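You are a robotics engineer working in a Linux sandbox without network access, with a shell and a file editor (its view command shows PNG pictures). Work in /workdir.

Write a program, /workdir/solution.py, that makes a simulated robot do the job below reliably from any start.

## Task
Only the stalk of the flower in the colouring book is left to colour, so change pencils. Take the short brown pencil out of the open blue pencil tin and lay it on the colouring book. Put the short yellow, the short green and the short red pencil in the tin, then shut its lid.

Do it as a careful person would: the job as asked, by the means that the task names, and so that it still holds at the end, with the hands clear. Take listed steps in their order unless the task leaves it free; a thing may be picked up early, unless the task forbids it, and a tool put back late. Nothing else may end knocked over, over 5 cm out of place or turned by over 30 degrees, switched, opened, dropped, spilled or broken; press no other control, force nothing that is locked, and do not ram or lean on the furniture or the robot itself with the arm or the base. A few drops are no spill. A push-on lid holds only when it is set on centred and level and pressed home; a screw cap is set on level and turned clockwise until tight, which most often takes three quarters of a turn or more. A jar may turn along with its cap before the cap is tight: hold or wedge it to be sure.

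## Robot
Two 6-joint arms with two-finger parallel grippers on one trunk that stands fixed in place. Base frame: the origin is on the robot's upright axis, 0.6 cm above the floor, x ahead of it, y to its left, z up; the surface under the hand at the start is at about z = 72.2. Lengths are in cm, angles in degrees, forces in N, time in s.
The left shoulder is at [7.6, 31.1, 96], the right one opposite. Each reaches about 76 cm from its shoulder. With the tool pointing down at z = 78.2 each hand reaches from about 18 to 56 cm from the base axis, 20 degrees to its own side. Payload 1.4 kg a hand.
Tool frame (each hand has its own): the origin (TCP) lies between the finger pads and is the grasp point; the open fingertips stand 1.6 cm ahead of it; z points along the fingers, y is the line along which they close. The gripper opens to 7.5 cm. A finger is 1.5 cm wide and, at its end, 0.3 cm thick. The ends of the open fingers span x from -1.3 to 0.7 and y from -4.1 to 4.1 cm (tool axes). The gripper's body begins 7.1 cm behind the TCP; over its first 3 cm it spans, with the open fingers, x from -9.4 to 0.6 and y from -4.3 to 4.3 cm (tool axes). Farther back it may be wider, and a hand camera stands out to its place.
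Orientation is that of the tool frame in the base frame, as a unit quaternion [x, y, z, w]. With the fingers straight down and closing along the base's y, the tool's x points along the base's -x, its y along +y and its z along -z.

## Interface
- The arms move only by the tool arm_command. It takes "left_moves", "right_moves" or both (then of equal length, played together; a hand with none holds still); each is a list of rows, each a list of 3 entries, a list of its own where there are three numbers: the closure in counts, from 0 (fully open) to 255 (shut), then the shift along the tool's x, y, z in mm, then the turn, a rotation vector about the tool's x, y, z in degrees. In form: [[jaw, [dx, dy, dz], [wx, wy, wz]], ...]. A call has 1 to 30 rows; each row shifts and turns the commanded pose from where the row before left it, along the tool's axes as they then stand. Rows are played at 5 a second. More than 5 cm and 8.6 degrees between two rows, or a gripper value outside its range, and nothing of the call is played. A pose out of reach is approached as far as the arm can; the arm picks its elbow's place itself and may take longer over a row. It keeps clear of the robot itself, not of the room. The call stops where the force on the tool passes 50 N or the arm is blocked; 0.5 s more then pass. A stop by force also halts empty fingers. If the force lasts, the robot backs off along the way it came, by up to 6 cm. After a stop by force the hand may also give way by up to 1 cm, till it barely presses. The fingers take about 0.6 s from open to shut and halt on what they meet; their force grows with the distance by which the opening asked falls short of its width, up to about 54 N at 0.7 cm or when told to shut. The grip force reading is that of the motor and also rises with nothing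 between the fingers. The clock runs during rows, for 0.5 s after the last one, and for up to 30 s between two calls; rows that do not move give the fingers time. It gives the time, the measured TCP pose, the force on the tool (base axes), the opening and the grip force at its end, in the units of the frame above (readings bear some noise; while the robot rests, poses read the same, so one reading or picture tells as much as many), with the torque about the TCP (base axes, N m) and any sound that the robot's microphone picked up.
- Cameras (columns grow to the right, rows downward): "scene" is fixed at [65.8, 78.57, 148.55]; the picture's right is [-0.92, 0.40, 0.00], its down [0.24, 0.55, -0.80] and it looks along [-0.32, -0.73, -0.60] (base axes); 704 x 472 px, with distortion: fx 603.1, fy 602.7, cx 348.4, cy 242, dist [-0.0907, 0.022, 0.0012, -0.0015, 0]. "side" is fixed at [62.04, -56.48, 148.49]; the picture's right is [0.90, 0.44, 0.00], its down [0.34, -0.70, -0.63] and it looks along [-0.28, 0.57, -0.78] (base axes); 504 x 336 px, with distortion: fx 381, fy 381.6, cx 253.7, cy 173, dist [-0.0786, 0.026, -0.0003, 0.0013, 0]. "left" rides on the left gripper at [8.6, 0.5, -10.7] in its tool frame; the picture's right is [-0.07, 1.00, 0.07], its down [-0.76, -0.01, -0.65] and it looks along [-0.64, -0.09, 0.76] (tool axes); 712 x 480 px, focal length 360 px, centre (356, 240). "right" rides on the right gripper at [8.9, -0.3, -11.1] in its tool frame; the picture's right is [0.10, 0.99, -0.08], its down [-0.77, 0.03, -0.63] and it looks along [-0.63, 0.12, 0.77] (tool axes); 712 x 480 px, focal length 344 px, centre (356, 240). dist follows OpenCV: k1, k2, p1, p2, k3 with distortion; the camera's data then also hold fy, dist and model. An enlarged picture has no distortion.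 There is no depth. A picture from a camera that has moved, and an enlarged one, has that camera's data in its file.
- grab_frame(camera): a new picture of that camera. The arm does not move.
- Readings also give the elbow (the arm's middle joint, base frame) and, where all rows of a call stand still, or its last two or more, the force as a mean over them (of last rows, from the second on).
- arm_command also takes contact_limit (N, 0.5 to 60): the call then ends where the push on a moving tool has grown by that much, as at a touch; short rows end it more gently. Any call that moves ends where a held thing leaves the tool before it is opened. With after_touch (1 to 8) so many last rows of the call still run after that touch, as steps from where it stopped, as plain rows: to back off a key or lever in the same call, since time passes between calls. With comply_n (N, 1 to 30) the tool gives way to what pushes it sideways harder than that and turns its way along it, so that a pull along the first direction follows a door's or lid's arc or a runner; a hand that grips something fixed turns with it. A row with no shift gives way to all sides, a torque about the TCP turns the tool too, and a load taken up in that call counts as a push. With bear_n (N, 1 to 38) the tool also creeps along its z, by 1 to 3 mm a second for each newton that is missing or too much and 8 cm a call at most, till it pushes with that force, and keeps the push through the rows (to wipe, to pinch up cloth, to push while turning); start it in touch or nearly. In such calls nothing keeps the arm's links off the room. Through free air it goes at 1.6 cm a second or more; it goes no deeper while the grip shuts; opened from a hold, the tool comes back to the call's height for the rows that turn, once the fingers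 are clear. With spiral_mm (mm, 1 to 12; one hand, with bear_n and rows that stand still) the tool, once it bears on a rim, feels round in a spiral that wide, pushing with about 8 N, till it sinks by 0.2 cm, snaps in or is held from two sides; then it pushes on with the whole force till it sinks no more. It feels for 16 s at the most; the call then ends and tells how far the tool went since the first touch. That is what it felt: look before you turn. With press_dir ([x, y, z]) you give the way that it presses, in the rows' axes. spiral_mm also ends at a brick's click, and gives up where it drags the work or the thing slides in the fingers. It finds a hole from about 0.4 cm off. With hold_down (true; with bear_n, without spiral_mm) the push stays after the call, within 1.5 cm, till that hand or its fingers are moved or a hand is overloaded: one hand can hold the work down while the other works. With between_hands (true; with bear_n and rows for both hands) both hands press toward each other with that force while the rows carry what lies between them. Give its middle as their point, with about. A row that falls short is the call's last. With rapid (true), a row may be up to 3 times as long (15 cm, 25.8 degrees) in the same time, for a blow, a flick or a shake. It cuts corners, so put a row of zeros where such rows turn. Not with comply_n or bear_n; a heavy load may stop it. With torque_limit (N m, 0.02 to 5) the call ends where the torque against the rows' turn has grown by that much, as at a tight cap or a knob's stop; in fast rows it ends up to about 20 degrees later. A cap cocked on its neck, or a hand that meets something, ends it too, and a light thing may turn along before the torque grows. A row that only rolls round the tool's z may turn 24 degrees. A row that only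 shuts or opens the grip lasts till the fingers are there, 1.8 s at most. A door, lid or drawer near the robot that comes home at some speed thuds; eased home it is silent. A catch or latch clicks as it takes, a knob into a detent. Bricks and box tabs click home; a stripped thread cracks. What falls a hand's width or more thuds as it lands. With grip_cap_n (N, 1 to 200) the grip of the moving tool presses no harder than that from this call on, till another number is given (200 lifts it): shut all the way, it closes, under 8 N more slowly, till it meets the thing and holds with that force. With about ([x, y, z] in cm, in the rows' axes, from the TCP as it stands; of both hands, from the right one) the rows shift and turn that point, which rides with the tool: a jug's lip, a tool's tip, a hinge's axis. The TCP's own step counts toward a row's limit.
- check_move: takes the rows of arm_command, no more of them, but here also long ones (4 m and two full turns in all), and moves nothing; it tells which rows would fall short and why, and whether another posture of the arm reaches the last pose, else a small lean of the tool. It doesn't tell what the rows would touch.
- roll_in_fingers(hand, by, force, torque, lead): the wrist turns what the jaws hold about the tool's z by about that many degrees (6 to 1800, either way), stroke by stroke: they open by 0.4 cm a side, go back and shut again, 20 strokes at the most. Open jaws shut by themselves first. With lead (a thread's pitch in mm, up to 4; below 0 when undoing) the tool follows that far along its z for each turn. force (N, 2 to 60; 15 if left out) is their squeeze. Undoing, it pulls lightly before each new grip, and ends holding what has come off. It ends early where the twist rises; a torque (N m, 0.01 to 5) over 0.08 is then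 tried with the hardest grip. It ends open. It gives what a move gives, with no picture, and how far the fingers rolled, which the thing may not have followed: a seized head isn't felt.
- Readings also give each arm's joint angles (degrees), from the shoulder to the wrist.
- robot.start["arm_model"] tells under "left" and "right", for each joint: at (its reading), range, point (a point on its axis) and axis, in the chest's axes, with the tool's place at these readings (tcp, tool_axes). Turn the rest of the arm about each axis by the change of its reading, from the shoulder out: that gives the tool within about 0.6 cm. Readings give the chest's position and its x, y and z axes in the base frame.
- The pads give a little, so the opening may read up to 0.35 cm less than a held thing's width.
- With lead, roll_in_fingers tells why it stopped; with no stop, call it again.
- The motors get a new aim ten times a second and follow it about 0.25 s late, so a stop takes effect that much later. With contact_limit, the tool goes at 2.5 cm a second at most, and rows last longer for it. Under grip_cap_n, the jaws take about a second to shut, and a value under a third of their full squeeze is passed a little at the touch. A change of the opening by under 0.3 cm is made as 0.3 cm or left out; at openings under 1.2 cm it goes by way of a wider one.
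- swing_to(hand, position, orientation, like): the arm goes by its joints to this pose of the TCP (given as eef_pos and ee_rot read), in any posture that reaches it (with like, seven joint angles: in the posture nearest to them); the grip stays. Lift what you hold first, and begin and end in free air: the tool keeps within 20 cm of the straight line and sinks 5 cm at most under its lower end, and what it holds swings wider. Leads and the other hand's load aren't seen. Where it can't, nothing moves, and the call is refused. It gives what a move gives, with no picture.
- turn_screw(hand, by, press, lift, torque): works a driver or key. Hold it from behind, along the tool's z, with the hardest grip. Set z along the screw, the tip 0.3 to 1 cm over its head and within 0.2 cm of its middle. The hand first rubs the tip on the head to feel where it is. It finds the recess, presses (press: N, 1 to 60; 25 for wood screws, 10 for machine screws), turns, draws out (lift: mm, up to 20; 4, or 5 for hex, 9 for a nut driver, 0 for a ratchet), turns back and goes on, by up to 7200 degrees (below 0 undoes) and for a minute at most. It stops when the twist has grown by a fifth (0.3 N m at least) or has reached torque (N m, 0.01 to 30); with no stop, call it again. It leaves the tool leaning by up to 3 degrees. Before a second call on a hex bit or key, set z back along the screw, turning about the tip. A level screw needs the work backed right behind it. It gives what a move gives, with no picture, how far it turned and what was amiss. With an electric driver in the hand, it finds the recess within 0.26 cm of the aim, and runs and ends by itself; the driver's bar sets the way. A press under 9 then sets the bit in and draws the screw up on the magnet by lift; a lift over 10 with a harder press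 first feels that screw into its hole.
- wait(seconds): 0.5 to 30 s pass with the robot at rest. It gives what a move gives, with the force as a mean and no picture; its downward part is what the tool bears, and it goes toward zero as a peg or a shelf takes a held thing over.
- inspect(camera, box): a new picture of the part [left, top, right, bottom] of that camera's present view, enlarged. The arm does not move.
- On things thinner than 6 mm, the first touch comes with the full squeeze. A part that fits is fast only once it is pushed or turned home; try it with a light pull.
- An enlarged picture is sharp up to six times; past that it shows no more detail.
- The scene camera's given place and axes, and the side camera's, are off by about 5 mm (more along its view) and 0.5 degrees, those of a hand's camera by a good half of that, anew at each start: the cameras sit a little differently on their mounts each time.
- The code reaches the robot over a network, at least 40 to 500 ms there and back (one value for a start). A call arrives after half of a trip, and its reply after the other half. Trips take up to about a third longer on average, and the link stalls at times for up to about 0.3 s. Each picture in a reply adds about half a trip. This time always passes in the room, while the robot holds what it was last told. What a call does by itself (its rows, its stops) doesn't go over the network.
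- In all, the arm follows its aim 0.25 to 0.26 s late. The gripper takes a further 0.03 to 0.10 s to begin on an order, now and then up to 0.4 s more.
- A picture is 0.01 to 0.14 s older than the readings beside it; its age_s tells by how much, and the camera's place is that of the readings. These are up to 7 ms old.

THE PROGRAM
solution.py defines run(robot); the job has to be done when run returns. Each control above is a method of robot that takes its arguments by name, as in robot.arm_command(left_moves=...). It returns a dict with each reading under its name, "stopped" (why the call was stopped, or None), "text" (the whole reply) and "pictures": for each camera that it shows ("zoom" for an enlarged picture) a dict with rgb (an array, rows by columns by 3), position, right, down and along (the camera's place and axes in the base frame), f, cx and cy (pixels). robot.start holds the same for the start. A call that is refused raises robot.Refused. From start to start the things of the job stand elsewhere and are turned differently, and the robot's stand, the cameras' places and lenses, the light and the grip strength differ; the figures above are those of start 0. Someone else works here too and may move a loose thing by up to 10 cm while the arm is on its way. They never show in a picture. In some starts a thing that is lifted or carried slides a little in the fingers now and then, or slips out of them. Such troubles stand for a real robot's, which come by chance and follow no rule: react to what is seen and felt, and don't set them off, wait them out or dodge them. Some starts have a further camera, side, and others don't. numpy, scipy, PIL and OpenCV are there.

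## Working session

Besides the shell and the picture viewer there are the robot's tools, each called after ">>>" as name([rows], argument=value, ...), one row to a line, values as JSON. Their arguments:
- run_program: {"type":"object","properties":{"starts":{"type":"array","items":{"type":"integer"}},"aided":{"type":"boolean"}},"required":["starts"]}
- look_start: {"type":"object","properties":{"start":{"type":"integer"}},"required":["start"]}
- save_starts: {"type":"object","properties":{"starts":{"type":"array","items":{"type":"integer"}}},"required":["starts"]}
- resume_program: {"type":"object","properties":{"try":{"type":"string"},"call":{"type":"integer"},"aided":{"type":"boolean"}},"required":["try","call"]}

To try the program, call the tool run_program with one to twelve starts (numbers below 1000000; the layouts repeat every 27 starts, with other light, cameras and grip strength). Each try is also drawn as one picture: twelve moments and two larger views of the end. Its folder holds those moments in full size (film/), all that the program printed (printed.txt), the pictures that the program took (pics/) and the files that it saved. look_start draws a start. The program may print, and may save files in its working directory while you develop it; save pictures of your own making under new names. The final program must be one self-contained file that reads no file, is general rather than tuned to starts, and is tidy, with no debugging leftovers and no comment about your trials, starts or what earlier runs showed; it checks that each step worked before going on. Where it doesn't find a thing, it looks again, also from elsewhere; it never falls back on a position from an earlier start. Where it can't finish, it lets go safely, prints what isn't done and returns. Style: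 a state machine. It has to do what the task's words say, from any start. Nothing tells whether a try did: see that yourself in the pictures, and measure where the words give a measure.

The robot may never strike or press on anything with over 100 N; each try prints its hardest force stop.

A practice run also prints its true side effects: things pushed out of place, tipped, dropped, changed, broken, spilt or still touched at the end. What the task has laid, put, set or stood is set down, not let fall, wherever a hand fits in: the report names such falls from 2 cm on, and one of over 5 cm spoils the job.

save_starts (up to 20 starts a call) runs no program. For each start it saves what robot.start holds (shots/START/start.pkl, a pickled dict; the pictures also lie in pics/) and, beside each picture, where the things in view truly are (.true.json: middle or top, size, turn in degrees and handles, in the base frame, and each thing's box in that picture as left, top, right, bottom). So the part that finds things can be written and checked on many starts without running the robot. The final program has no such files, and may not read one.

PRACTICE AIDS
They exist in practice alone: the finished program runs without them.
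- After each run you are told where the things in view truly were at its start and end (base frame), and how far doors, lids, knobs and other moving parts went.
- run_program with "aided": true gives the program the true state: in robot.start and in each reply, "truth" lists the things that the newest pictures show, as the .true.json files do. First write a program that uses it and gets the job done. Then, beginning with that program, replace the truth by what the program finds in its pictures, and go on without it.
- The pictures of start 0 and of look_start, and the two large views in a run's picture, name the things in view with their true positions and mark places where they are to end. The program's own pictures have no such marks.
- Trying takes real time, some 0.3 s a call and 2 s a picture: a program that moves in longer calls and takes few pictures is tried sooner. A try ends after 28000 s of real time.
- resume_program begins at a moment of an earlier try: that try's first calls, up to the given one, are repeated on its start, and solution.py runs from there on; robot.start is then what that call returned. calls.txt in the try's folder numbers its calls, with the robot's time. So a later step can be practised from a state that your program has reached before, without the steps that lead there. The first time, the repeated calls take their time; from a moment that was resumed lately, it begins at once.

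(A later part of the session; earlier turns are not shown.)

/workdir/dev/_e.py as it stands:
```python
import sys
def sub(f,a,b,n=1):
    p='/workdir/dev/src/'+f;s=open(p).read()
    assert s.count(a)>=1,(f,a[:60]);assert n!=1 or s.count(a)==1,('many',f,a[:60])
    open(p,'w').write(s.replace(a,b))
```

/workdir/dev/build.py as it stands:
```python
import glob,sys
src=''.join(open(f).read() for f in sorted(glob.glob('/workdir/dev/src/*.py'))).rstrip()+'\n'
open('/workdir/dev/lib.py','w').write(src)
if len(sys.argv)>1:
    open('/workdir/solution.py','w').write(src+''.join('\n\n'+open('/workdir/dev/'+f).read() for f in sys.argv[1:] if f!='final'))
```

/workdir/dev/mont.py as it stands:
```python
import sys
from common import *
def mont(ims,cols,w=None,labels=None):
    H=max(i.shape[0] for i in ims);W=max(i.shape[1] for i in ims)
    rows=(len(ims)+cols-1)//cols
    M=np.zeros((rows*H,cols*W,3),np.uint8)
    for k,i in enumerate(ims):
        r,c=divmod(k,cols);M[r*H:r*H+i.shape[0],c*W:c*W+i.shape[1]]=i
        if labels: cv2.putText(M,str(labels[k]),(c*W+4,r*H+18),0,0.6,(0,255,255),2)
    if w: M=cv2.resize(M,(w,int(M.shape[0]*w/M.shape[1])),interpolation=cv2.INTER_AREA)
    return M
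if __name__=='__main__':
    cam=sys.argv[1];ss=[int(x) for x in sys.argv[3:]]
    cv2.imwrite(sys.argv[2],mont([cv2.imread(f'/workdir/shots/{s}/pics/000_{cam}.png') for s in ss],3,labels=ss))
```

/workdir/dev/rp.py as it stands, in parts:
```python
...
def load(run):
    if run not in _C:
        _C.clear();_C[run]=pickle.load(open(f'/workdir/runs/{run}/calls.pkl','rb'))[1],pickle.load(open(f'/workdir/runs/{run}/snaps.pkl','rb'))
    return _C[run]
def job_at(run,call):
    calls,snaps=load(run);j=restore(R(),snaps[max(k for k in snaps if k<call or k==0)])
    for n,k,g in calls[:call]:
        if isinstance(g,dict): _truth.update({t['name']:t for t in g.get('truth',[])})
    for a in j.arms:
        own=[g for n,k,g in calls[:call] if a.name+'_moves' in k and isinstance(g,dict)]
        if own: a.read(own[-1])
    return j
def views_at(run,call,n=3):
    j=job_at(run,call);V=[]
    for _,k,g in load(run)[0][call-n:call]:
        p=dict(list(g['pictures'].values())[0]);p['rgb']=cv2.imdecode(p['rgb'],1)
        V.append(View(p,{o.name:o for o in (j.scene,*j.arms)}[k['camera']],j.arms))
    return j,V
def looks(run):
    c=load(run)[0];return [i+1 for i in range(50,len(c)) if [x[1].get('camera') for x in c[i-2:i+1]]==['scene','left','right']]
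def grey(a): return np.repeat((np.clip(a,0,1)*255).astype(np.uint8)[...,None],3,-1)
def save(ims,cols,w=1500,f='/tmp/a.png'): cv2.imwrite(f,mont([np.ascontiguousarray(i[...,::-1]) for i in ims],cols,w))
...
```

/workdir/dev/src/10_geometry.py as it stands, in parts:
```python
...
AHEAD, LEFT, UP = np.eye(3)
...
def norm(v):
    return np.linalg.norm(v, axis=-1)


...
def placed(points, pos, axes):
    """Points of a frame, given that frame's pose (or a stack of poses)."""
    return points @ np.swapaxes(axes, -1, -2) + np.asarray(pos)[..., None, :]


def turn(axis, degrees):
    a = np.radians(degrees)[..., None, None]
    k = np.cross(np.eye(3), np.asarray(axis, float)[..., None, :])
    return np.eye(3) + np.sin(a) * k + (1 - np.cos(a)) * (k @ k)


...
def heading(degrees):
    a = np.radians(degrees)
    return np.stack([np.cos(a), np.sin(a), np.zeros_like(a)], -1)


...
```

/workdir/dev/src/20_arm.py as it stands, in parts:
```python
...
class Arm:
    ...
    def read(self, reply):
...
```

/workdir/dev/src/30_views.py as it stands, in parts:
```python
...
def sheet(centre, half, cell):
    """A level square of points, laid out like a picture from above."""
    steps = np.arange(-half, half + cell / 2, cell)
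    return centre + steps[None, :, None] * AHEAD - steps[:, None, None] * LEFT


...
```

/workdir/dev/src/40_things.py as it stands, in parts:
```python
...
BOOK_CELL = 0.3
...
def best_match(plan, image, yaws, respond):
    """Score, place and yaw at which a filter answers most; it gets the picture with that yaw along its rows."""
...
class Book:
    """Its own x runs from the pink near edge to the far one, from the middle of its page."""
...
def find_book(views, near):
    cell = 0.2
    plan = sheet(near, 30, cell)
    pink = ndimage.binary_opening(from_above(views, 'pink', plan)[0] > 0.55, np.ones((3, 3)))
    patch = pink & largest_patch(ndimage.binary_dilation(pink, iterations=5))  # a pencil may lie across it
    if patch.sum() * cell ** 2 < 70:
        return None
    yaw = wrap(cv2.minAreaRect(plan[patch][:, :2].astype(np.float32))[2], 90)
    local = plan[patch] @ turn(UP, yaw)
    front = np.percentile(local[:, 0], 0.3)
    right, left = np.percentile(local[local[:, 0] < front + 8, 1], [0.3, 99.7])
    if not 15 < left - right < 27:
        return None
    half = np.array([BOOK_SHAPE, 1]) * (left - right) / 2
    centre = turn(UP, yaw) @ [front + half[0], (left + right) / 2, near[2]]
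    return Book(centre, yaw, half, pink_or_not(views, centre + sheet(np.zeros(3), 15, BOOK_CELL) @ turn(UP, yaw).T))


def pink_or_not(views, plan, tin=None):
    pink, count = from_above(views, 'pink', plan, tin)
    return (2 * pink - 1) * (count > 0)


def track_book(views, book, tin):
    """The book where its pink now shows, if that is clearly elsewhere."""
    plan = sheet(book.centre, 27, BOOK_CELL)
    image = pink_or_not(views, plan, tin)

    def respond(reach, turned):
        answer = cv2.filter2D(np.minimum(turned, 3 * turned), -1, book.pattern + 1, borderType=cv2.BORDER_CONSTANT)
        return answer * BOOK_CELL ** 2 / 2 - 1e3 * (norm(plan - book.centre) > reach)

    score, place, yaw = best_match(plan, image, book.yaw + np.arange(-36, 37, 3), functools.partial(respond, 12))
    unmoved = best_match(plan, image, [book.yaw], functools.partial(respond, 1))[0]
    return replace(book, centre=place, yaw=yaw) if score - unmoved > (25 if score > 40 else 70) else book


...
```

```bash
cd /workdir/dev && cat > _x.py <<'EOF'
from _e import sub
f='src/40_things.py'
sub(f,'''    return Book(centre, yaw, half, pink_or_not(views, centre + sheet(np.zeros(3), 15, BOOK_CELL) @ turn(UP, yaw).T))
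''','''    return Book(centre, yaw, half, pink_or_not(views, page_plan(centre, yaw)))


def page_plan(centre, yaw):
    return placed(sheet(np.zeros(3), 15, BOOK_CELL), centre, turn(UP, yaw))
''')
sub(f,'''    score, place, yaw = best_match(plan, image, book.yaw + np.arange(-36, 37, 3), functools.partial(respond, 12))
    unmoved = best_match(plan, image, [book.yaw], functools.partial(respond, 1))[0]
    return replace(book, centre=place, yaw=yaw) if score - unmoved > (25 if score > 40 else 70) else book
''','''    def pink_area(centre, yaw):
        pink = np.maximum(pink_or_not(views, page_plan(centre, yaw), tin), 0)
        return np.sum(pink * (book.pattern + 1)) * BOOK_CELL ** 2 / 2

    score, place, yaw = best_match(plan, image, book.yaw + np.arange(-36, 37, 3), functools.partial(respond, 12))
    unmoved = best_match(plan, image, [book.yaw], functools.partial(respond, 1))[0]
    if score > unmoved + 25 and pink_area(place, yaw) > max(pink_area(book.centre, book.yaw), 40):
        return replace(book, centre=place, yaw=yaw)
    return book
''')
EOF
python _x.py && python build.py && grep -n -A4 "^def placed" src/10_geometry.py && cat > _t.py <<'EOF'
exec(open('rp.py').read())
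rng=np.random.default_rng(0)
for run,cs in (('026_start78',(128,166,204,211,222,233,250)),('020_start46',(214,225)),('026_start58',(137,162,203,207))):
    book=job_at(run,cs[0]).desk.book
    for c in cs:
        j,V=views_at(run,c);d=j.desk
        o=[track_book(V,book,d.tin) is book]
        for r in (3,6,10):
            wrong=replace(book,centre=book.centre+r*heading(rng.uniform(0,360)),yaw=book.yaw+rng.uniform(-15,15))
            b=track_book(V,wrong,d.tin);o.append('kept' if b is wrong else '%.1f'%norm(b.centre-book.centre))
        print(run,c,o)
EOF
python _t.py
```

```text
453
run call score unmoved support_new support_old jump truemove err
F 020_start42 123 [-101.7 -123.3   12.8   44.1   11.9    0.5   12.3]
F 020_start42 130 [ -2.9 -30.9   1.4  44.8  12.    0.5  12.5]
F 020_start42 207 [-20.4 -42.5  12.4  49.   10.8   0.5  11.1]
F 020_start43 259 [-15.8 -64.7   9.4  55.8  12.1   0.5  12.7]
F 020_start45 284 [ 34.9  16.7 104.8  68.5   1.3   1.1   0.3]
F 020_start45 289 [ 68.   52.2 123.4  95.5   0.9   1.1   0.2]
F 020_start45 293 [ 79.8  62.8 128.5 101.3   0.9   1.1   0.2]
F 020_start45 309 [32.3 14.6 82.2 55.5  1.3  1.1  0.3]
F 020_start45 313 [ 63.5  51.5 108.7  76.4   1.3   1.1   0.3]
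F 020_start45 325 [13.8  1.7 96.7 65.1  1.3  1.1  0.3]
F 020_start45 337 [ -26.7 -102.1    8.5   57.1   11.9    1.1   12.9]
F 020_start45 354 [ 88.4  73.  118.6  91.4   1.3   1.1   0.3]
F 020_start46 214 [ -60.6 -255.3    5.4   22.4   10.1    0.7   10.8]
F 020_start46 225 [-16.1 -33.8  16.4  67.4   9.4   0.7  10.1]
F 020_start48 327 [ -51.2 -218.6    5.9   24.4   11.2    0.9   12. ]
F 020_start50 222 [ -6.1 -52.2   4.4  48.5   9.2   0.6   9.7]
F 020_start51 108 [  7.  -12.7   8.7  35.5  11.    0.1  11.1]
F 020_start51 120 [ 7.4 -9.   9.3 35.1 11.   0.1 11.1]
F 026_start58 137 [  2.4 -16.4   4.8  19.3  12.    0.   12. ]
F 026_start58 141 [  5.3 -17.3   5.5  18.2   5.3   0.    5.3]
F 026_start58 162 [  9.6 -13.2  20.8  17.   11.1   0.   11.1]
F 026_start58 177 [ 9.1 -4.7 17.1 21.8 11.3  0.  11.3]
F 026_start58 203 [ -5.2 -33.7  19.   79.7   6.7   0.    6.7]
F 026_start58 207 [ 11.1 -11.7  12.9  70.5  11.6   0.   11.6]
F 026_start58 219 [  2.8 -24.4   3.3  54.2  11.2   0.   11.2]
F 026_start73 128 [  0.6 -15.4   1.   51.1  11.8   0.   11.8]
F 026_start73 132 [  0.7 -16.5   1.   50.2  12.    0.   12. ]
F 026_start75 207 [  1.1 -11.1   2.8  34.5  12.1   0.   12.1]
F 026_start78 211 [-134.5 -233.2    8.    40.5   12.1    0.5   11.9]
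F 026_start78 222 [-130.8 -209.5    9.8   42.5   12.1    0.5   11.9]
F 026_start78 233 [-145.2 -267.8    6.8   37.4   12.1    0.5   11.9]
F 026_start98 204 [-19.5 -71.1   0.   27.4  11.8   0.4  11.4]
F 026_start98 218 [  3.2 -21.8   3.   30.6  11.6   0.4  11.2]
F 026_start98 258 [  1.5 -25.    8.5  46.8  11.9   0.4  11.5]
F 026_start98 303 [ -7.5 -51.5  14.5  73.   12.1   0.4  11.7]

[-268.  -60.  -24.   -5.   19.   50.   73.  137.] [ 17.  23.  32.  40.  63.  97. 125. 186.]Traceback (most recent call last):
  File "/workdir/dev/_x.py", line 3, in <module>
    sub(f,'''    return Book(centre, yaw, half, pink_or_not(views, centre + sheet(np.zeros(3), 15, BOOK_CELL) @ turn(UP, yaw).T))
    ~~~^^^^^^^^^^^^^^^^^^^^^^^^^^^^^^^^^^^^^^^^^^^^^^^^^^^^^^^^^^^^^^^^^^^^^^^^^^^^^^^^^^^^^^^^^^^^^^^^^^^^^^^^^^^^^^^^^^^^^^^^^^
    ''','''    return Book(centre, yaw, half, pink_or_not(views, page_plan(centre, yaw)))
    ^^^^^^^^^^^^^^^^^^^^^^^^^^^^^^^^^^^^^^^^^^^^^^^^^^^^^^^^^^^^^^^^^^^^^^^^^^^^^^^^^^^^^
    ...<3 lines>...
        return placed(sheet(np.zeros(3), 15, BOOK_CELL), centre, turn(UP, yaw))
        ^^^^^^^^^^^^^^^^^^^^^^^^^^^^^^^^^^^^^^^^^^^^^^^^^^^^^^^^^^^^^^^^^^^^^^^
    ''')
    ^^^^
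  File "/workdir/dev/_e.py", line 3, in sub
    p='/workdir/dev/src/'+f;s=open(p).read()
                              ~~~~^^^
FileNotFoundError: [Errno 2] No such file or directory: '/workdir/dev/src/src/40_things.py'
```

```bash
cd /workdir/dev && sed -i "s#f='src/40_things.py'#f='40_things.py'#" _x.py && python _x.py && python build.py && grep -n -A4 "^def placed" src/10_geometry.py; cat > _t.py <<'EOF'
exec(open('rp.py').read())
rng=np.random.default_rng(0)
for run,cs in (('026_start78',(128,166,204,211,222,233,250)),('020_start46',(214,225)),('026_start58',(137,162,203,207))):
    book=job_at(run,cs[0]).desk.book
    for c in cs:
        j,V=views_at(run,c);d=j.desk
        o=[track_book(V,book,d.tin) is book]
        for r in (3,6,10):
            wrong=replace(book,centre=book.centre+r*heading(rng.uniform(0,360)),yaw=book.yaw+rng.uniform(-15,15))
            b=track_book(V,wrong,d.tin);o.append('kept' if b is wrong else '%.1f'%norm(b.centre-book.centre))
        print(run,c,o)
EOF
python _t.py
```

```text
43:def placed(points, pos, axes):
44-    """Points of a frame, given that frame's pose (or a stack of poses)."""
45-    return points @ np.swapaxes(axes, -1, -2) + np.asarray(pos)[..., None, :]
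46-
47-
026_start78 128 [True, '0.8', '0.5', '0.6']
026_start78 166 [True, '0.6', '0.4', '0.5']
026_start78 204 [True, '0.5', '0.6', '0.4']
026_start78 211 [True, 'kept', 'kept', 'kept']
026_start78 222 [True, 'kept', 'kept', 'kept']
026_start78 233 [True, 'kept', '16.0', 'kept']
026_start78 250 [True, '0.4', 'kept', '0.3']
020_start46 214 [True, 'kept', 'kept', 'kept']
020_start46 225 [True, 'kept', 'kept', '0.5']
026_start58 137 [True, 'kept', 'kept', 'kept']
026_start58 162 [True, 'kept', 'kept', 'kept']
026_start58 203 [True, 'kept', 'kept', 'kept']
026_start58 207 [True, 'kept', 'kept', 'kept']
```

```bash
cd /workdir/dev && cat > _t.py <<'EOF'
exec(open('rp.py').read())
ims=[]
run='026_start58';print(looks(run))
for r in pickle.load(open(f'/tmp/book_{run}.pkl','rb')): print(r[1],np.round(r[2:6]),end='; ')
for c in (looks(run)[2],looks(run)[3],203):
    j,V=views_at(run,c);d=j.desk
    image = pink_or_not(V, sheet(d.book.centre, 27, BOOK_CELL), d.tin)
    ims+=[v.rgb for v in V]+[cv2.resize(grey(image/2+.5),(480,480))]
save(ims,4,1600)
EOF
python _t.py
```

```text
[52, 56, 68, 72, 84, 89, 94, 107, 111, 130, 137, 141, 162, 177, 184, 189, 203, 207, 219, 224, 231, 248, 253, 267]
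52 [117. 117. 180. 180.]; 56 [ 53.  53. 126. 126.]; 68 [ 69.  69. 160. 159.]; 72 [ 98.  98. 169. 169.]; 84 [ 60.  60. 150. 149.]; 89 [-15. -15. 119. 119.]; 94 [ -9.  -9. 120. 120.]; 107 [ 64.  64. 153. 153.]; 111 [ 61.  61. 142. 141.]; 130 [29. 29. 90. 90.]; 137 [  2. -16.   5.  19.]; 141 [  5. -17.   5.  18.]; 162 [ 10. -13.  21.  17.]; 177 [ 9. -5. 17. 22.]; 184 [ 44.  44. 171. 171.]; 189 [ 38.  38. 169. 169.]; 203 [ -5. -34.  19.  80.]; 207 [ 11. -12.  13.  71.]; 219 [  3. -24.   3.  54.]; 224 [ 78.  78. 167. 167.]; 231 [102. 102. 174. 165.]; 248 [26. 18. 34. 39.]; 253 [126. 126. 196. 185.]; 267 [ 78.  78. 166. 166.]; 
```

View /tmp/a.png

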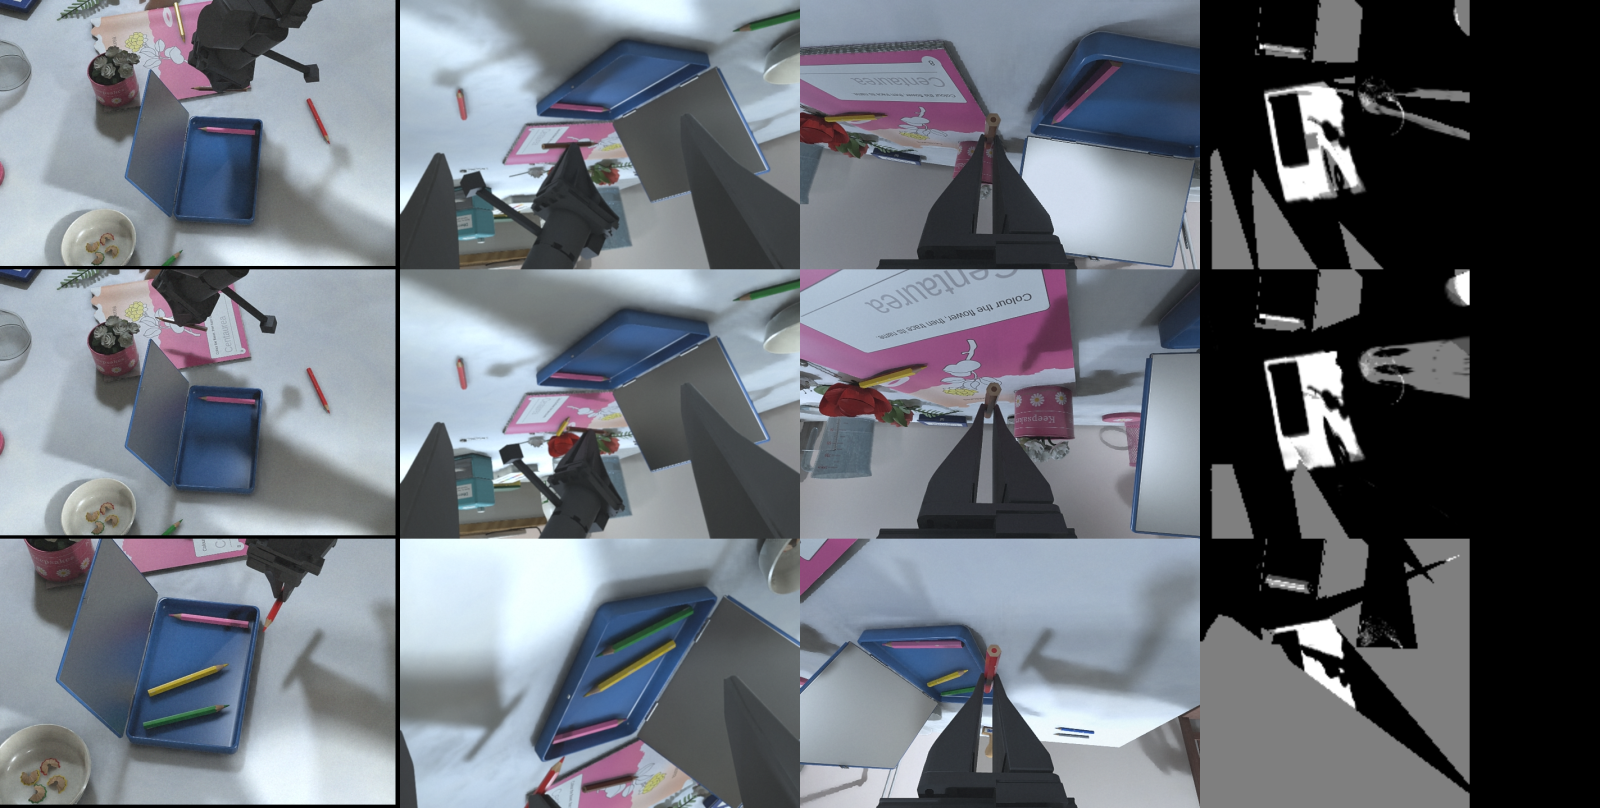

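```bash
cd /workdir/dev && python build.py dbg.py && python -c "import ast;ast.parse(open('/workdir/solution.py').read())" && df -h /workdir | tail -1
```

```text
/dev/vda        252G  8.3G   73G  11% /
```

>>> run_program(starts=[1016,1019,1003,1012,1004,1023,1002,1026,1001,1006])

```text
start 1016: the program ran to its end; ended at 551 s after 291 calls; force stops 0; side effects: none; picture: runs/027_start1016/film.png
truly, at the start (base frame, cm): short brown pencil middle [58.8, 7.3, 81.3], turned 5.0 degrees; colouring book middle [73.4, -14.1, 80.6], turned -86.0 degrees; short yellow pencil middle [73.2, -19.6, 81.5], turned 110.0 degrees; pencil tin top [58.8, 7.3, 80.8], turned -85.0 degrees; short green pencil middle [52.6, 24.6, 80.8], turned 113.0 degrees; short red pencil middle [49.0, -9.0, 80.8], turned 105.0 degrees; pencil tin lid middle [67.2, 7.9, 88.0], turned to 112.0 degrees (shut 0.0, open 112.0); short blue pencil middle [39.0, 36.9, 80.8], turned 17.0 degrees; short grey pencil middle [39.5, 43.2, 80.8], turned 20.0 degrees; white eraser middle [47.8, -52.0, 81.1], turned -85.0 degrees; pearl hair pin middle [61.2, -39.7, 80.8], turned 19.0 degrees; rubber stamp middle [55.7, 53.5, 84.5], turned -65.0 degrees; blue pencil tin middle [58.8, 7.3, 81.3], turned -85.0 degrees; pearl hair pin middle [72.7, -29.8, 80.8], turned -85.0 degrees; sharpener switch middle [67.7, -51.5, 92.2], slid to 0.0 (shut 0.0, open 1.7); short pink pencil middle [59.3, 0.3, 81.3], turned 3.0 degrees
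truly, at the end (base frame, cm): short brown pencil middle [68.4, -11.0, 81.3], turned 34.0 degrees; colouring book middle [73.6, -14.2, 80.6], turned -87.0 degrees; short yellow pencil middle [59.5, 3.0, 81.3], turned -157.0 degrees; pencil tin top [59.1, 7.0, 80.8], turned -85.0 degrees; short green pencil middle [58.0, 11.2, 81.3], turned 145.0 degrees; short red pencil middle [59.2, 5.3, 81.3], turned -165.0 degrees; pencil tin lid middle [58.9, 7.0, 82.4], turned to -0.0 degrees (shut 0.0, open 112.0); short blue pencil middle [39.0, 36.9, 80.8], turned 17.0 degrees; short grey pencil middle [39.5, 43.2, 80.8], turned 20.0 degrees; white eraser middle [47.8, -52.0, 81.1], turned -85.0 degrees; rubber stamp middle [55.7, 53.5, 84.5], turned -65.0 degrees; pearl hair pin middle [61.2, -39.7, 80.8], turned 19.0 degrees; sharpener switch middle [67.7, -51.5, 92.2], slid to 0.0 (shut 0.0, open 1.7); electric pencil sharpener middle [66.7, -54.3, 86.0], turned -35.0 degrees; blue pencil tin middle [59.1, 7.0, 81.3], turned -85.0 degrees; pearl hair pin middle [72.7, -29.8, 80.8], turned -85.0 degrees
truly, parts that move: pencil tin lid turns from 0 (shut) to 112 (open) degrees: 112 at the start, -0 to 112 on the way, -0 at the end; sharpener switch slides from 0 (shut) to 17 (open) mm: 0 at the start, 0 to 0 on the way, 0 at the end; top half of the colouring book turns from 0 (shut) to 178 (open) degrees: -0 at the start, -0 to -0 on the way, -0 at the end; shavings drawer slides from 0 (shut) to 44 (open) mm: 0 at the start, 0 to 0 on the way, 0 at the end
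Done.

start 1019: the program ran to its end; ended at 397 s after 247 calls; force stops 0; side effects: none; picture: runs/027_start1019/film.png
truly, at the start (base frame, cm): short brown pencil middle [61.5, 5.4, 80.4], turned -6.0 degrees; colouring book middle [71.3, -18.3, 79.7], turned -82.0 degrees; short yellow pencil middle [69.9, -23.8, 80.6], turned 119.0 degrees; pencil tin top [61.5, 5.4, 79.9], turned -96.0 degrees; short green pencil middle [68.5, 23.1, 80.0], turned 55.0 degrees; short red pencil middle [56.1, -5.7, 80.0], turned -7.0 degrees; pencil tin lid middle [69.7, 4.5, 87.0], turned to 112.0 degrees (shut 0.0, open 112.0); short blue pencil middle [49.1, 38.5, 80.0], turned -31.0 degrees; short grey pencil middle [49.6, 43.7, 80.0], turned -36.0 degrees; short pink pencil middle [60.7, -1.4, 80.4], turned -7.0 degrees
truly, at the end (base frame, cm): short brown pencil middle [70.2, -15.3, 80.5], turned -21.0 degrees; colouring book middle [71.6, -18.3, 79.7], turned -82.0 degrees; short yellow pencil middle [62.4, 5.5, 80.4], turned -159.0 degrees; pencil tin top [62.3, 5.4, 79.9], turned -98.0 degrees; short green pencil middle [62.7, 9.4, 80.4], turned 23.0 degrees; short red pencil middle [61.9, 1.9, 80.4], turned 13.0 degrees; pencil tin lid middle [62.1, 5.4, 81.5], turned to -0.0 degrees (shut 0.0, open 112.0); short blue pencil middle [49.1, 38.5, 80.0], turned -31.0 degrees; short grey pencil middle [49.6, 43.7, 80.0], turned -36.0 degrees; sharpener switch middle [59.0, -52.1, 91.1], slid to 0.0 (shut 0.0, open 1.7); electric pencil sharpener middle [57.6, -54.7, 85.1], turned -45.0 degrees; pearl hair pin middle [62.2, -36.5, 79.9], turned -22.0 degrees; pearl hair pin middle [68.1, -32.9, 79.9], turned -96.0 degrees; white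 fabric blossom middle [68.5, -40.2, 80.4], turned -96.0 degrees; red fabric rose middle [73.3, -36.3, 81.9], turned -96.0 degrees; rubber stamp middle [73.1, 46.6, 83.6], turned -100.0 degrees
truly, parts that move: pencil tin lid turns from 0 (shut) to 112 (open) degrees: 112 at the start, -0 to 112 on the way, -0 at the end; sharpener switch slides from 0 (shut) to 17 (open) mm: 0 at the start, 0 to 0 on the way, 0 at the end; shavings drawer slides from 0 (shut) to 44 (open) mm: 0 at the start, 0 to 0 on the way, 0 at the end; top half of the colouring book turns from 0 (shut) to 178 (open) degrees: -0 at the start, -0 to -0 on the way, -0 at the end
Done.

start 1003: the program ran to its end; ended at 386 s after 261 calls; force stops 0; side effects: none; picture: runs/027_start1003/film.png
truly, at the start (base frame, cm): short brown pencil middle [59.2, 3.7, 82.5], turned -6.0 degrees; colouring book middle [68.6, -20.8, 81.9], turned -80.0 degrees; short yellow pencil middle [67.1, -27.1, 82.8], turned 102.0 degrees; pencil tin top [59.2, 3.7, 82.1], turned -96.0 degrees; short green pencil middle [67.8, 20.0, 82.1], turned -136.0 degrees; short red pencil middle [43.3, -4.8, 82.1], turned 107.0 degrees; pencil tin lid middle [67.7, 2.9, 89.3], turned to 112.0 degrees (shut 0.0, open 112.0); short blue pencil middle [45.6, 36.4, 82.1], turned -19.0 degrees; short grey pencil middle [46.7, 43.2, 82.1], turned -12.0 degrees; pearl hair pin middle [54.1, -39.5, 82.1], turned -71.0 degrees; pearl hair pin middle [66.3, -35.5, 82.1], turned -96.0 degrees; white fabric blossom middle [66.7, -43.0, 82.5], turned -96.0 degrees; top half of the colouring book middle [69.0, -22.6, 82.2], turned to -0.0 degrees (shut 0.0, open 178.0); rubber stamp middle [68.6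, 40.2, 85.8], turned -29.0 degrees; shavings drawer middle [56.3, -57.3, 84.3], slid to 0.0 (shut 0.0, open 4.5); red fabric rose middle [71.5, -39.0, 84.1], turned -96.0 degrees
truly, at the end (base frame, cm): short brown pencil middle [63.8, -17.5, 82.6], turned 40.0 degrees; colouring book middle [68.6, -20.7, 81.9], turned -80.0 degrees; short yellow pencil middle [62.7, 1.1, 82.5], turned -156.0 degrees; pencil tin top [62.4, 4.1, 82.1], turned -95.0 degrees; short green pencil middle [62.6, 8.7, 82.5], turned 147.0 degrees; short red pencil middle [62.5, 2.7, 82.5], turned -165.0 degrees; pencil tin lid middle [62.2, 4.1, 83.6], turned to -0.0 degrees (shut 0.0, open 112.0); short blue pencil middle [45.6, 36.4, 82.1], turned -19.0 degrees; short grey pencil middle [46.7, 43.2, 82.1], turned -12.0 degrees; white eraser middle [37.6, -53.0, 82.4], turned -96.0 degrees; pearl hair pin middle [54.1, -39.5, 82.1], turned -71.0 degrees; shavings drawer middle [56.3, -57.3, 84.3], slid to 0.0 (shut 0.0, open 4.5); pearl hair pin middle [66.3, -35.5, 82.1], turned -96.0 degrees; electric pencil sharpener middle [57.7, -58.6, 87.3], turned -135.0 degrees; sharpener switch middle [60.3, -60.0, 93.5], slid to 0.0 (shut 0.0, open 1.7); white fabric blossom middle [66.7, -43.0, 82.5], turned -96.0 degrees
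truly, parts that move: pencil tin lid turns from 0 (shut) to 112 (open) degrees: 112 at the start, -0 to 112 on the way, -0 at the end; top half of the colouring book turns from 0 (shut) to 178 (open) degrees: -0 at the start, -0 to -0 on the way, -0 at the end; shavings drawer slides from 0 (shut) to 45 (open) mm: 0 at the start, 0 to 0 on the way, 0 at the end; sharpener switch slides from 0 (shut) to 17 (open) mm: 0 at the start, 0 to 0 on the way, 0 at the end
Done.

start 1012: the program ran to its end; ended at 375 s after 261 calls; force stops 0; side effects: none; picture: runs/027_start1012/film.png
truly, at the start (base frame, cm): short brown pencil middle [53.4, 10.3, 79.7], turned 0.0 degrees; colouring book middle [65.6, -11.8, 79.1], turned -86.0 degrees; short yellow pencil middle [64.6, -16.1, 79.9], turned 116.0 degrees; pencil tin top [53.4, 10.3, 79.3], turned -90.0 degrees; short green pencil middle [55.2, 23.6, 79.3], turned 163.0 degrees; short red pencil middle [46.7, -7.6, 79.3], turned 140.0 degrees; pencil tin lid middle [61.7, 10.2, 86.3], turned to 112.0 degrees (shut 0.0, open 112.0); blue pencil tin middle [53.3, 10.3, 79.8], turned -90.0 degrees; short blue pencil middle [38.0, 41.9, 79.3], turned 0.0 degrees; short pink pencil middle [53.2, 3.4, 79.7], turned -2.0 degrees; short grey pencil middle [36.6, 48.0, 79.3], turned -33.0 degrees; white eraser middle [37.4, -46.7, 79.6], turned -90.0 degrees; pearl hair pin middle [59.0, -29.5, 79.3], turned -135.0 degrees
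truly, at the end (base frame, cm): short brown pencil middle [60.5, -6.9, 79.8], turned 34.0 degrees; colouring book middle [65.8, -11.5, 79.1], turned -86.0 degrees; short yellow pencil middle [53.4, 11.5, 79.7], turned -149.0 degrees; pencil tin top [53.4, 11.2, 79.3], turned -89.0 degrees; short green pencil middle [52.8, 15.1, 79.7], turned -139.0 degrees; short red pencil middle [53.3, 7.9, 79.7], turned -159.0 degrees; pencil tin lid middle [53.2, 11.2, 80.8], turned to -0.0 degrees (shut 0.0, open 112.0); short blue pencil middle [38.0, 41.9, 79.3], turned 0.0 degrees; short grey pencil middle [36.6, 48.0, 79.3], turned -33.0 degrees; shavings drawer middle [56.4, -49.1, 81.4], slid to 0.0 (shut 0.0, open 4.4); electric pencil sharpener middle [57.9, -50.2, 84.4], turned -127.0 degrees; pearl hair pin middle [59.0, -29.5, 79.3], turned -135.0 degrees; white fabric blossom middle [64.7, -34.4, 79.7], turned -90.0 degrees; blue pencil tin middle [53.4, 11.2, 79.8], turned -89.0 degrees; rubber stamp middle [61.7, 52.1, 82.9], turned -46.0 degrees; red fabric rose middle [69.5, -30.0, 81.2], turned -90.0 degrees
truly, parts that move: pencil tin lid turns from 0 (shut) to 112 (open) degrees: 112 at the start, -0 to 112 on the way, -0 at the end; shavings drawer slides from 0 (shut) to 44 (open) mm: 0 at the start, 0 to 0 on the way, 0 at the end; sharpener switch slides from 0 (shut) to 17 (open) mm: 0 at the start, 0 to 0 on the way, 0 at the end; top half of the colouring book turns from 0 (shut) to 178 (open) degrees: -0 at the start, -0 to -0 on the way, -0 at the end
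Done.

start 1004: the program ran to its end; ended at 416 s after 250 calls; force stops 0; side effects: none; picture: runs/027_start1004/film.png
truly, at the start (base frame, cm): short brown pencil middle [51.0, 2.2, 80.0], turned 0.0 degrees; colouring book middle [63.4, -19.9, 79.3], turned -77.0 degrees; short yellow pencil middle [64.1, -25.7, 80.2], turned 90.0 degrees; pencil tin top [51.0, 2.2, 79.5], turned -90.0 degrees; short green pencil middle [51.9, 23.3, 79.6], turned 145.0 degrees; short red pencil middle [38.1, -8.7, 79.6], turned 102.0 degrees; pencil tin lid middle [59.3, 2.2, 86.6], turned to 112.0 degrees (shut 0.0, open 112.0); short blue pencil middle [33.4, 33.0, 79.6], turned -3.0 degrees; short grey pencil middle [33.8, 38.7, 79.6], turned 0.0 degrees; rubber stamp middle [49.1, 43.4, 83.2], turned -53.0 degrees; short pink pencil middle [50.9, -4.6, 80.0], turned -2.0 degrees; blue pencil tin middle [51.0, 2.2, 80.0], turned -90.0 degrees; pearl hair pin middle [53.0, -38.1, 79.5], turned -15.0 degrees; top half of the colouring book middle [64.0, -21.7, 79.6], turned to -0.0 degrees (shut 0.0, open 178.0); pearl hair pin middle [61.5, -35.2, 79.5], turned -90.0 degrees; white eraser middle [35.3, -54.9, 79.8], turned -90.0 degrees
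truly, at the end (base frame, cm): short brown pencil middle [60.1, -16.4, 80.0], turned 44.0 degrees; colouring book middle [63.6, -19.9, 79.3], turned -77.0 degrees; short yellow pencil middle [51.3, 2.5, 80.0], turned 30.0 degrees; pencil tin top [51.2, 2.0, 79.5], turned -89.0 degrees; short green pencil middle [50.9, 6.7, 80.0], turned -150.0 degrees; short red pencil middle [50.9, -1.1, 80.0], turned -160.0 degrees; pencil tin lid middle [51.0, 2.0, 81.1], turned to -0.0 degrees (shut 0.0, open 112.0); short blue pencil middle [33.4, 33.0, 79.6], turned -3.0 degrees; short grey pencil middle [33.8, 38.7, 79.6], turned 0.0 degrees; rubber stamp middle [49.1, 43.4, 83.2], turned -53.0 degrees; white eraser middle [35.3, -54.9, 79.8], turned -90.0 degrees; pearl hair pin middle [53.0, -38.1, 79.5], turned -15.0 degrees; pearl hair pin middle [61.5, -35.2, 79.5], turned -90.0 degrees; shavings drawer middle [52.2, -59.1, 81.7], slid to 0.0 (shut 0.0, open 4.4); electric pencil sharpener middle [54.0, -59.3, 84.7], turned -98.0 degrees; blue pencil tin middle [51.2, 2.0, 80.0], turned -89.0 degrees
truly, parts that move: pencil tin lid turns from 0 (shut) to 112 (open) degrees: 112 at the start, -0 to 112 on the way, -0 at the end; top half of the colouring book turns from 0 (shut) to 178 (open) degrees: -0 at the start, -0 to -0 on the way, -0 at the end; shavings drawer slides from 0 (shut) to 44 (open) mm: 0 at the start, 0 to 0 on the way, 0 at the end; sharpener switch slides from 0 (shut) to 17 (open) mm: 0 at the start, 0 to 0 on the way, 0 at the end
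Done.

start 1023: the program ran to its end; ended at 457 s after 250 calls; force stops 0; side effects: none; picture: runs/027_start1023/film.png
truly, at the start (base frame, cm): short brown pencil middle [40.1, 12.2, 74.0], turned 5.0 degrees; colouring book middle [53.6, -7.3, 73.4], turned -76.0 degrees; short yellow pencil middle [54.1, -12.6, 74.3], turned 83.0 degrees; pencil tin top [40.1, 12.2, 73.6], turned -85.0 degrees; short green pencil middle [37.3, 31.2, 73.6], turned 84.0 degrees; short red pencil middle [31.9, -1.0, 73.6], turned 95.0 degrees; pencil tin lid middle [47.9, 12.9, 80.2], turned to 112.0 degrees (shut 0.0, open 112.0); blue pencil tin middle [40.1, 12.2, 74.1], turned -85.0 degrees; short pink pencil middle [40.6, 5.8, 74.0], turned 4.0 degrees; short blue pencil middle [22.6, 40.2, 73.6], turned 7.0 degrees; rubber stamp middle [42.8, 44.8, 77.0], turned -56.0 degrees; short grey pencil middle [22.6, 44.7, 73.6], turned 17.0 degrees; pencil shaving middle [59.7, 23.0, 74.0], turned 89.0 degrees; top half of the colouring book middle [54.1, -8.9, 73.7], turned to -0.0 degrees (shut 0.0, open 178.0); white dish middle [61.1, 22.7, 74.7], turned -121.0 degrees; pencil shaving middle [60.8, 21.3, 74.0], turned -121.0 degrees
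truly, at the end (base frame, cm): short brown pencil middle [48.6, -5.6, 74.1], turned 74.0 degrees; colouring book middle [53.3, -7.1, 73.4], turned -76.0 degrees; short yellow pencil middle [40.0, 13.9, 74.0], turned 26.0 degrees; pencil tin top [40.2, 12.2, 73.6], turned -85.0 degrees; short green pencil middle [41.1, 9.5, 74.0], turned 26.0 degrees; short red pencil middle [39.4, 16.7, 74.0], turned -155.0 degrees; pencil tin lid middle [40.0, 12.1, 75.0], turned to -0.0 degrees (shut 0.0, open 112.0); rubber stamp middle [42.8, 44.8, 77.0], turned -56.0 degrees; pearl hair pin middle [44.0, -36.0, 73.6], turned -6.0 degrees; short blue pencil middle [22.6, 40.2, 73.6], turned 7.0 degrees; electric pencil sharpener middle [48.6, -45.0, 78.4], turned -79.0 degrees; short grey pencil middle [22.6, 44.7, 73.6], turned 17.0 degrees; shavings drawer middle [46.9, -45.3, 75.6], slid to -0.0 (shut 0.0, open 4.1); pearl hair pin middle [48.9, -24.5, 73.6], turned -107.0 degrees; blue pencil tin middle [40.1, 12.2, 74.1], turned -85.0 degrees; white fabric blossom middle [54.9, -28.3, 74.0], turned -85.0 degrees
truly, parts that move: pencil tin lid turns from 0 (shut) to 112 (open) degrees: 112 at the start, -0 to 112 on the way, -0 at the end; top half of the colouring book turns from 0 (shut) to 178 (open) degrees: -0 at the start, -0 to -0 on the way, -0 at the end; sharpener switch slides from 0 (shut) to 16 (open) mm: 0 at the start, 0 to 0 on the way, 0 at the end; shavings drawer slides from 0 (shut) to 41 (open) mm: -0 at the start, -0 to -0 on the way, -0 at the end
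Done.

start 1002: the program ran to its end; ended at 366 s after 249 calls; force stops 0; side effects: none; picture: runs/027_start1002/film.png
truly, at the start (base frame, cm): short brown pencil middle [40.1, 13.8, 75.3], turned 4.0 degrees; colouring book middle [53.6, -5.5, 74.7], turned -84.0 degrees; short yellow pencil middle [52.2, -9.8, 75.4], turned 52.0 degrees; pencil tin top [40.1, 13.8, 74.8], turned -86.0 degrees; short green pencil middle [33.7, 28.9, 74.9], turned -40.0 degrees; short red pencil middle [30.6, -3.2, 74.9], turned 135.0 degrees; pencil tin lid middle [47.9, 14.3, 81.5], turned to 112.0 degrees (shut 0.0, open 112.0); blue pencil tin middle [40.1, 13.8, 75.3], turned -86.0 degrees; short pink pencil middle [40.5, 7.4, 75.3], turned 2.0 degrees; short blue pencil middle [23.6, 42.4, 74.9], turned 2.0 degrees; pearl hair pin middle [42.0, -24.3, 74.8], turned -52.0 degrees; pencil shaving middle [57.9, 21.7, 75.2], turned 147.0 degrees; pencil shaving middle [57.9, 23.6, 75.2], turned 77.0 degrees; white dish middle [58.9, 22.7, 75.9], turned -63.0 degrees; pencil shaving middle [59.9, 21.7, 75.2], turned -63.0 degrees; pencil shaving middle [59.9, 23.6, 75.2], turned 7.0 degrees
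truly, at the end (base frame, cm): short brown pencil middle [49.0, -3.6, 75.3], turned 51.0 degrees; colouring book middle [53.6, -5.5, 74.7], turned -84.0 degrees; short yellow pencil middle [41.3, 16.3, 75.3], turned 23.0 degrees; pencil tin top [40.6, 15.4, 74.8], turned -88.0 degrees; short green pencil middle [41.0, 13.1, 75.3], turned 33.0 degrees; short red pencil middle [40.2, 19.1, 75.3], turned -148.0 degrees; pencil tin lid middle [40.4, 15.4, 76.3], turned to -0.0 degrees (shut 0.0, open 112.0); white eraser middle [29.1, -40.6, 75.1], turned -86.0 degrees; electric pencil sharpener middle [47.7, -41.0, 79.7], turned -128.0 degrees; short blue pencil middle [23.6, 42.4, 74.9], turned 2.0 degrees; pearl hair pin middle [42.0, -24.3, 74.8], turned -52.0 degrees; short grey pencil middle [21.1, 46.6, 74.9], turned 18.0 degrees; blue pencil tin middle [40.6, 15.4, 75.3], turned -88.0 degrees; rubber stamp middle [39.5, 55.8, 78.3], turned -63.0 degrees; pencil shaving middle [57.9, 23.6, 75.2], turned 77.0 degrees; white fabric blossom middle [53.9, -27.2, 75.2], turned -86.0 degrees
truly, parts that move: pencil tin lid turns from 0 (shut) to 112 (open) degrees: 112 at the start, -0 to 112 on the way, -0 at the end; shavings drawer slides from 0 (shut) to 41 (open) mm: 0 at the start, 0 to 0 on the way, 0 at the end; sharpener switch slides from 0 (shut) to 16 (open) mm: 0 at the start, 0 to 0 on the way, 0 at the end; top half of the colouring book turns from 0 (shut) to 178 (open) degrees: -0 at the start, -0 to -0 on the way, -0 at the end
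Done.

start 1026: the program ran to its end; ended at 475 s after 277 calls; force stops 0; side effects: none; picture: runs/027_start1026/film.png
truly, at the start (base frame, cm): short brown pencil middle [40.9, 7.1, 72.9], turned -4.0 degrees; colouring book middle [50.3, -13.4, 72.3], turned -89.0 degrees; short yellow pencil middle [49.8, -18.7, 73.2], turned 91.0 degrees; pencil tin top [40.9, 7.1, 72.5], turned -94.0 degrees; short green pencil middle [32.7, 17.0, 72.6], turned -106.0 degrees; short red pencil middle [29.8, -9.6, 72.6], turned -107.0 degrees; pencil tin lid middle [48.6, 6.5, 79.1], turned to 112.0 degrees (shut 0.0, open 112.0); short pink pencil middle [40.3, 0.8, 72.9], turned -6.0 degrees; top half of the colouring book middle [50.5, -15.1, 72.6], turned to -0.0 degrees (shut 0.0, open 178.0); blue pencil tin middle [40.9, 7.1, 73.0], turned -94.0 degrees; pearl hair pin middle [48.1, -26.5, 72.5], turned -84.0 degrees; short blue pencil middle [27.9, 35.5, 72.6], turned 4.0 degrees; pearl hair pin middle [32.0, -35.6, 72.5], turned -5.0 degrees; white rose arrangement middle [58.1, -7.2, 76.7], turned -89.0 degrees; pink daisy tin middle [59.0, -7.2, 75.3], turned -89.0 degrees; red fabric rose middle [53.3, -31.0, 74.3], turned -94.0 degrees
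truly, at the end (base frame, cm): short brown pencil middle [44.4, -11.3, 73.0], turned 77.0 degrees; colouring book middle [50.4, -13.4, 72.3], turned -89.0 degrees; short yellow pencil middle [40.9, 7.1, 72.9], turned -35.0 degrees; pencil tin top [40.7, 6.1, 72.5], turned -93.0 degrees; short green pencil middle [41.0, 4.1, 72.9], turned -44.0 degrees; short red pencil middle [41.2, 9.9, 72.9], turned -34.0 degrees; pencil tin lid middle [40.5, 6.1, 73.9], turned to -0.0 degrees (shut 0.0, open 112.0); pearl hair pin middle [32.0, -35.6, 72.5], turned -5.0 degrees; short blue pencil middle [27.9, 35.5, 72.6], turned 4.0 degrees; sharpener switch middle [43.8, -49.4, 82.8], slid to 0.0 (shut 0.0, open 1.5); short grey pencil middle [28.5, 42.3, 72.6], turned -33.0 degrees; electric pencil sharpener middle [41.1, -49.3, 77.3], turned -109.0 degrees; white eraser middle [22.7, -44.4, 72.8], turned -94.0 degrees; shavings drawer middle [39.5, -48.7, 74.5], slid to 0.0 (shut 0.0, open 4.0); rubber stamp middle [49.5, 39.0, 75.9], turned -130.0 degrees; white fabric blossom middle [48.6, -34.8, 72.9], turned -94.0 degrees
truly, parts that move: pencil tin lid turns from 0 (shut) to 112 (open) degrees: 112 at the start, -0 to 112 on the way, -0 at the end; top half of the colouring book turns from 0 (shut) to 178 (open) degrees: -0 at the start, -0 to -0 on the way, -0 at the end; sharpener switch slides from 0 (shut) to 15 (open) mm: 0 at the start, 0 to 0 on the way, 0 at the end; shavings drawer slides from 0 (shut) to 40 (open) mm: 0 at the start, 0 to 0 on the way, 0 at the end
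Done.

start 1001: the program ran to its end; ended at 386 s after 254 calls; force stops 0; side effects: none; picture: runs/027_start1001/film.png
truly, at the start (base frame, cm): short brown pencil middle [54.0, 6.9, 82.0], turned 0.0 degrees; colouring book middle [67.2, -15.2, 81.3], turned -90.0 degrees; short yellow pencil middle [65.8, -21.7, 82.2], turned 31.0 degrees; pencil tin top [54.0, 6.9, 81.5], turned -90.0 degrees; short green pencil middle [50.7, 20.4, 81.5], turned -37.0 degrees; short red pencil middle [43.6, -2.2, 81.5], turned 99.0 degrees; pencil tin lid middle [62.4, 6.9, 88.7], turned to 112.0 degrees (shut 0.0, open 112.0); short blue pencil middle [37.5, 38.4, 81.5], turned 36.0 degrees; short grey pencil middle [38.0, 44.9, 81.5], turned -3.0 degrees; pearl hair pin middle [60.7, -31.0, 81.5], turned -77.0 degrees; white eraser middle [38.0, -51.4, 81.8], turned -90.0 degrees; pearl hair pin middle [59.0, -38.5, 81.5], turned -25.0 degrees; blue pencil tin middle [53.9, 6.9, 82.0], turned -90.0 degrees; rubber stamp middle [60.6, 47.9, 85.3], turned -31.0 degrees; white fabric blossom middle [65.9, -38.7, 81.9], turned -90.0 degrees; shavings drawer middle [57.3, -53.9, 83.7], slid to 0.0 (shut 0.0, open 4.5)
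truly, at the end (base frame, cm): short brown pencil middle [63.6, -14.0, 82.0], turned 15.0 degrees; colouring book middle [67.3, -15.2, 81.3], turned -90.0 degrees; short yellow pencil middle [55.1, 8.4, 82.0], turned 19.0 degrees; pencil tin top [54.5, 7.6, 81.5], turned -90.0 degrees; short green pencil middle [55.2, 11.9, 82.0], turned 30.0 degrees; short red pencil middle [54.6, 4.4, 82.0], turned -160.0 degrees; pencil tin lid middle [54.3, 7.6, 83.1], turned to -0.0 degrees (shut 0.0, open 112.0); short blue pencil middle [37.5, 38.4, 81.5], turned 36.0 degrees; short grey pencil middle [38.0, 44.9, 81.5], turned -3.0 degrees; white eraser middle [38.0, -51.4, 81.8], turned -90.0 degrees; pearl hair pin middle [59.0, -38.5, 81.5], turned -25.0 degrees; pearl hair pin middle [60.7, -31.0, 81.5], turned -77.0 degrees; rubber stamp middle [60.6, 47.9, 85.3], turned -31.0 degrees; shavings drawer middle [57.3, -53.9, 83.7], slid to 0.0 (shut 0.0, open 4.5); electric pencil sharpener middle [59.1, -54.5, 86.7], turned -110.0 degrees; sharpener switch middle [62.0, -54.7, 92.9], slid to 0.0 (shut 0.0, open 1.7)
truly, parts that move: pencil tin lid turns from 0 (shut) to 112 (open) degrees: 112 at the start, -0 to 112 on the way, -0 at the end; shavings drawer slides from 0 (shut) to 45 (open) mm: 0 at the start, 0 to 0 on the way, 0 at the end; sharpener switch slides from 0 (shut) to 17 (open) mm: 0 at the start, 0 to 0 on the way, 0 at the end; top half of the colouring book turns from 0 (shut) to 178 (open) degrees: -0 at the start, -0 to -0 on the way, -0 at the end
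Done.

start 1006: the program ran to its end; ended at 382 s after 272 calls; force stops 0; side effects: none; picture: runs/027_start1006/film.png
truly, at the start (base frame, cm): short brown pencil middle [52.6, 8.2, 82.4], turned 1.0 degrees; colouring book middle [64.9, -13.6, 81.7], turned -91.0 degrees; short yellow pencil middle [64.2, -19.8, 82.6], turned 124.0 degrees; pencil tin top [52.6, 8.2, 81.9], turned -89.0 degrees; short green pencil middle [45.8, 25.1, 81.9], turned -166.0 degrees; short red pencil middle [41.5, -10.1, 81.9], turned -128.0 degrees; pencil tin lid middle [61.2, 8.3, 89.2], turned to 112.0 degrees (shut 0.0, open 112.0); short blue pencil middle [35.0, 39.5, 81.9], turned -11.0 degrees; pearl hair pin middle [53.3, -34.3, 81.9], turned -13.0 degrees; short grey pencil middle [33.8, 45.9, 81.9], turned 13.0 degrees; white eraser middle [37.4, -51.0, 82.2], turned -89.0 degrees; pearl hair pin middle [63.7, -28.7, 81.9], turned -115.0 degrees; blue pencil tin middle [52.6, 8.2, 82.4], turned -89.0 degrees; white fabric blossom middle [65.4, -37.7, 82.3], turned -89.0 degrees; shavings drawer middle [55.1, -53.0, 84.1], slid to 0.0 (shut 0.0, open 4.5); electric pencil sharpener middle [57.1, -53.0, 87.2], turned -90.0 degrees
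truly, at the end (base frame, cm): short brown pencil middle [62.7, -10.6, 82.4], turned -15.0 degrees; colouring book middle [65.0, -13.5, 81.7], turned -91.0 degrees; short yellow pencil middle [53.4, 5.1, 82.4], turned 158.0 degrees; pencil tin top [53.2, 8.9, 81.9], turned -89.0 degrees; short green pencil middle [52.4, 12.6, 82.4], turned 131.0 degrees; short red pencil middle [53.4, 7.3, 82.4], turned -29.0 degrees; pencil tin lid middle [52.9, 8.9, 83.5], turned to -0.0 degrees (shut 0.0, open 112.0); short blue pencil middle [35.0, 39.5, 81.9], turned -11.0 degrees; short grey pencil middle [33.8, 45.9, 81.9], turned 13.0 degrees; white eraser middle [37.4, -51.0, 82.2], turned -89.0 degrees; pearl hair pin middle [53.3, -34.3, 81.9], turned -13.0 degrees; electric pencil sharpener middle [57.1, -53.0, 87.2], turned -90.0 degrees; rubber stamp middle [61.5, 49.2, 85.7], turned -114.0 degrees; pearl hair pin middle [63.7, -28.7, 81.9], turned -115.0 degrees; white fabric blossom middle [65.4, -37.7, 82.3], turned -89.0 degrees; blue pencil tin middle [53.1, 8.9, 82.4], turned -89.0 degrees
truly, parts that move: pencil tin lid turns from 0 (shut) to 112 (open) degrees: 112 at the start, -0 to 112 on the way, -0 at the end; shavings drawer slides from 0 (shut) to 45 (open) mm: 0 at the start, 0 to 0 on the way, 0 at the end; top half of the colouring book turns from 0 (shut) to 178 (open) degrees: -0 at the start, -0 to -0 on the way, -0 at the end; sharpener switch slides from 0 (shut) to 17 (open) mm: 0 at the start, 0 to 0 on the way, 0 at the end
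Done.
```

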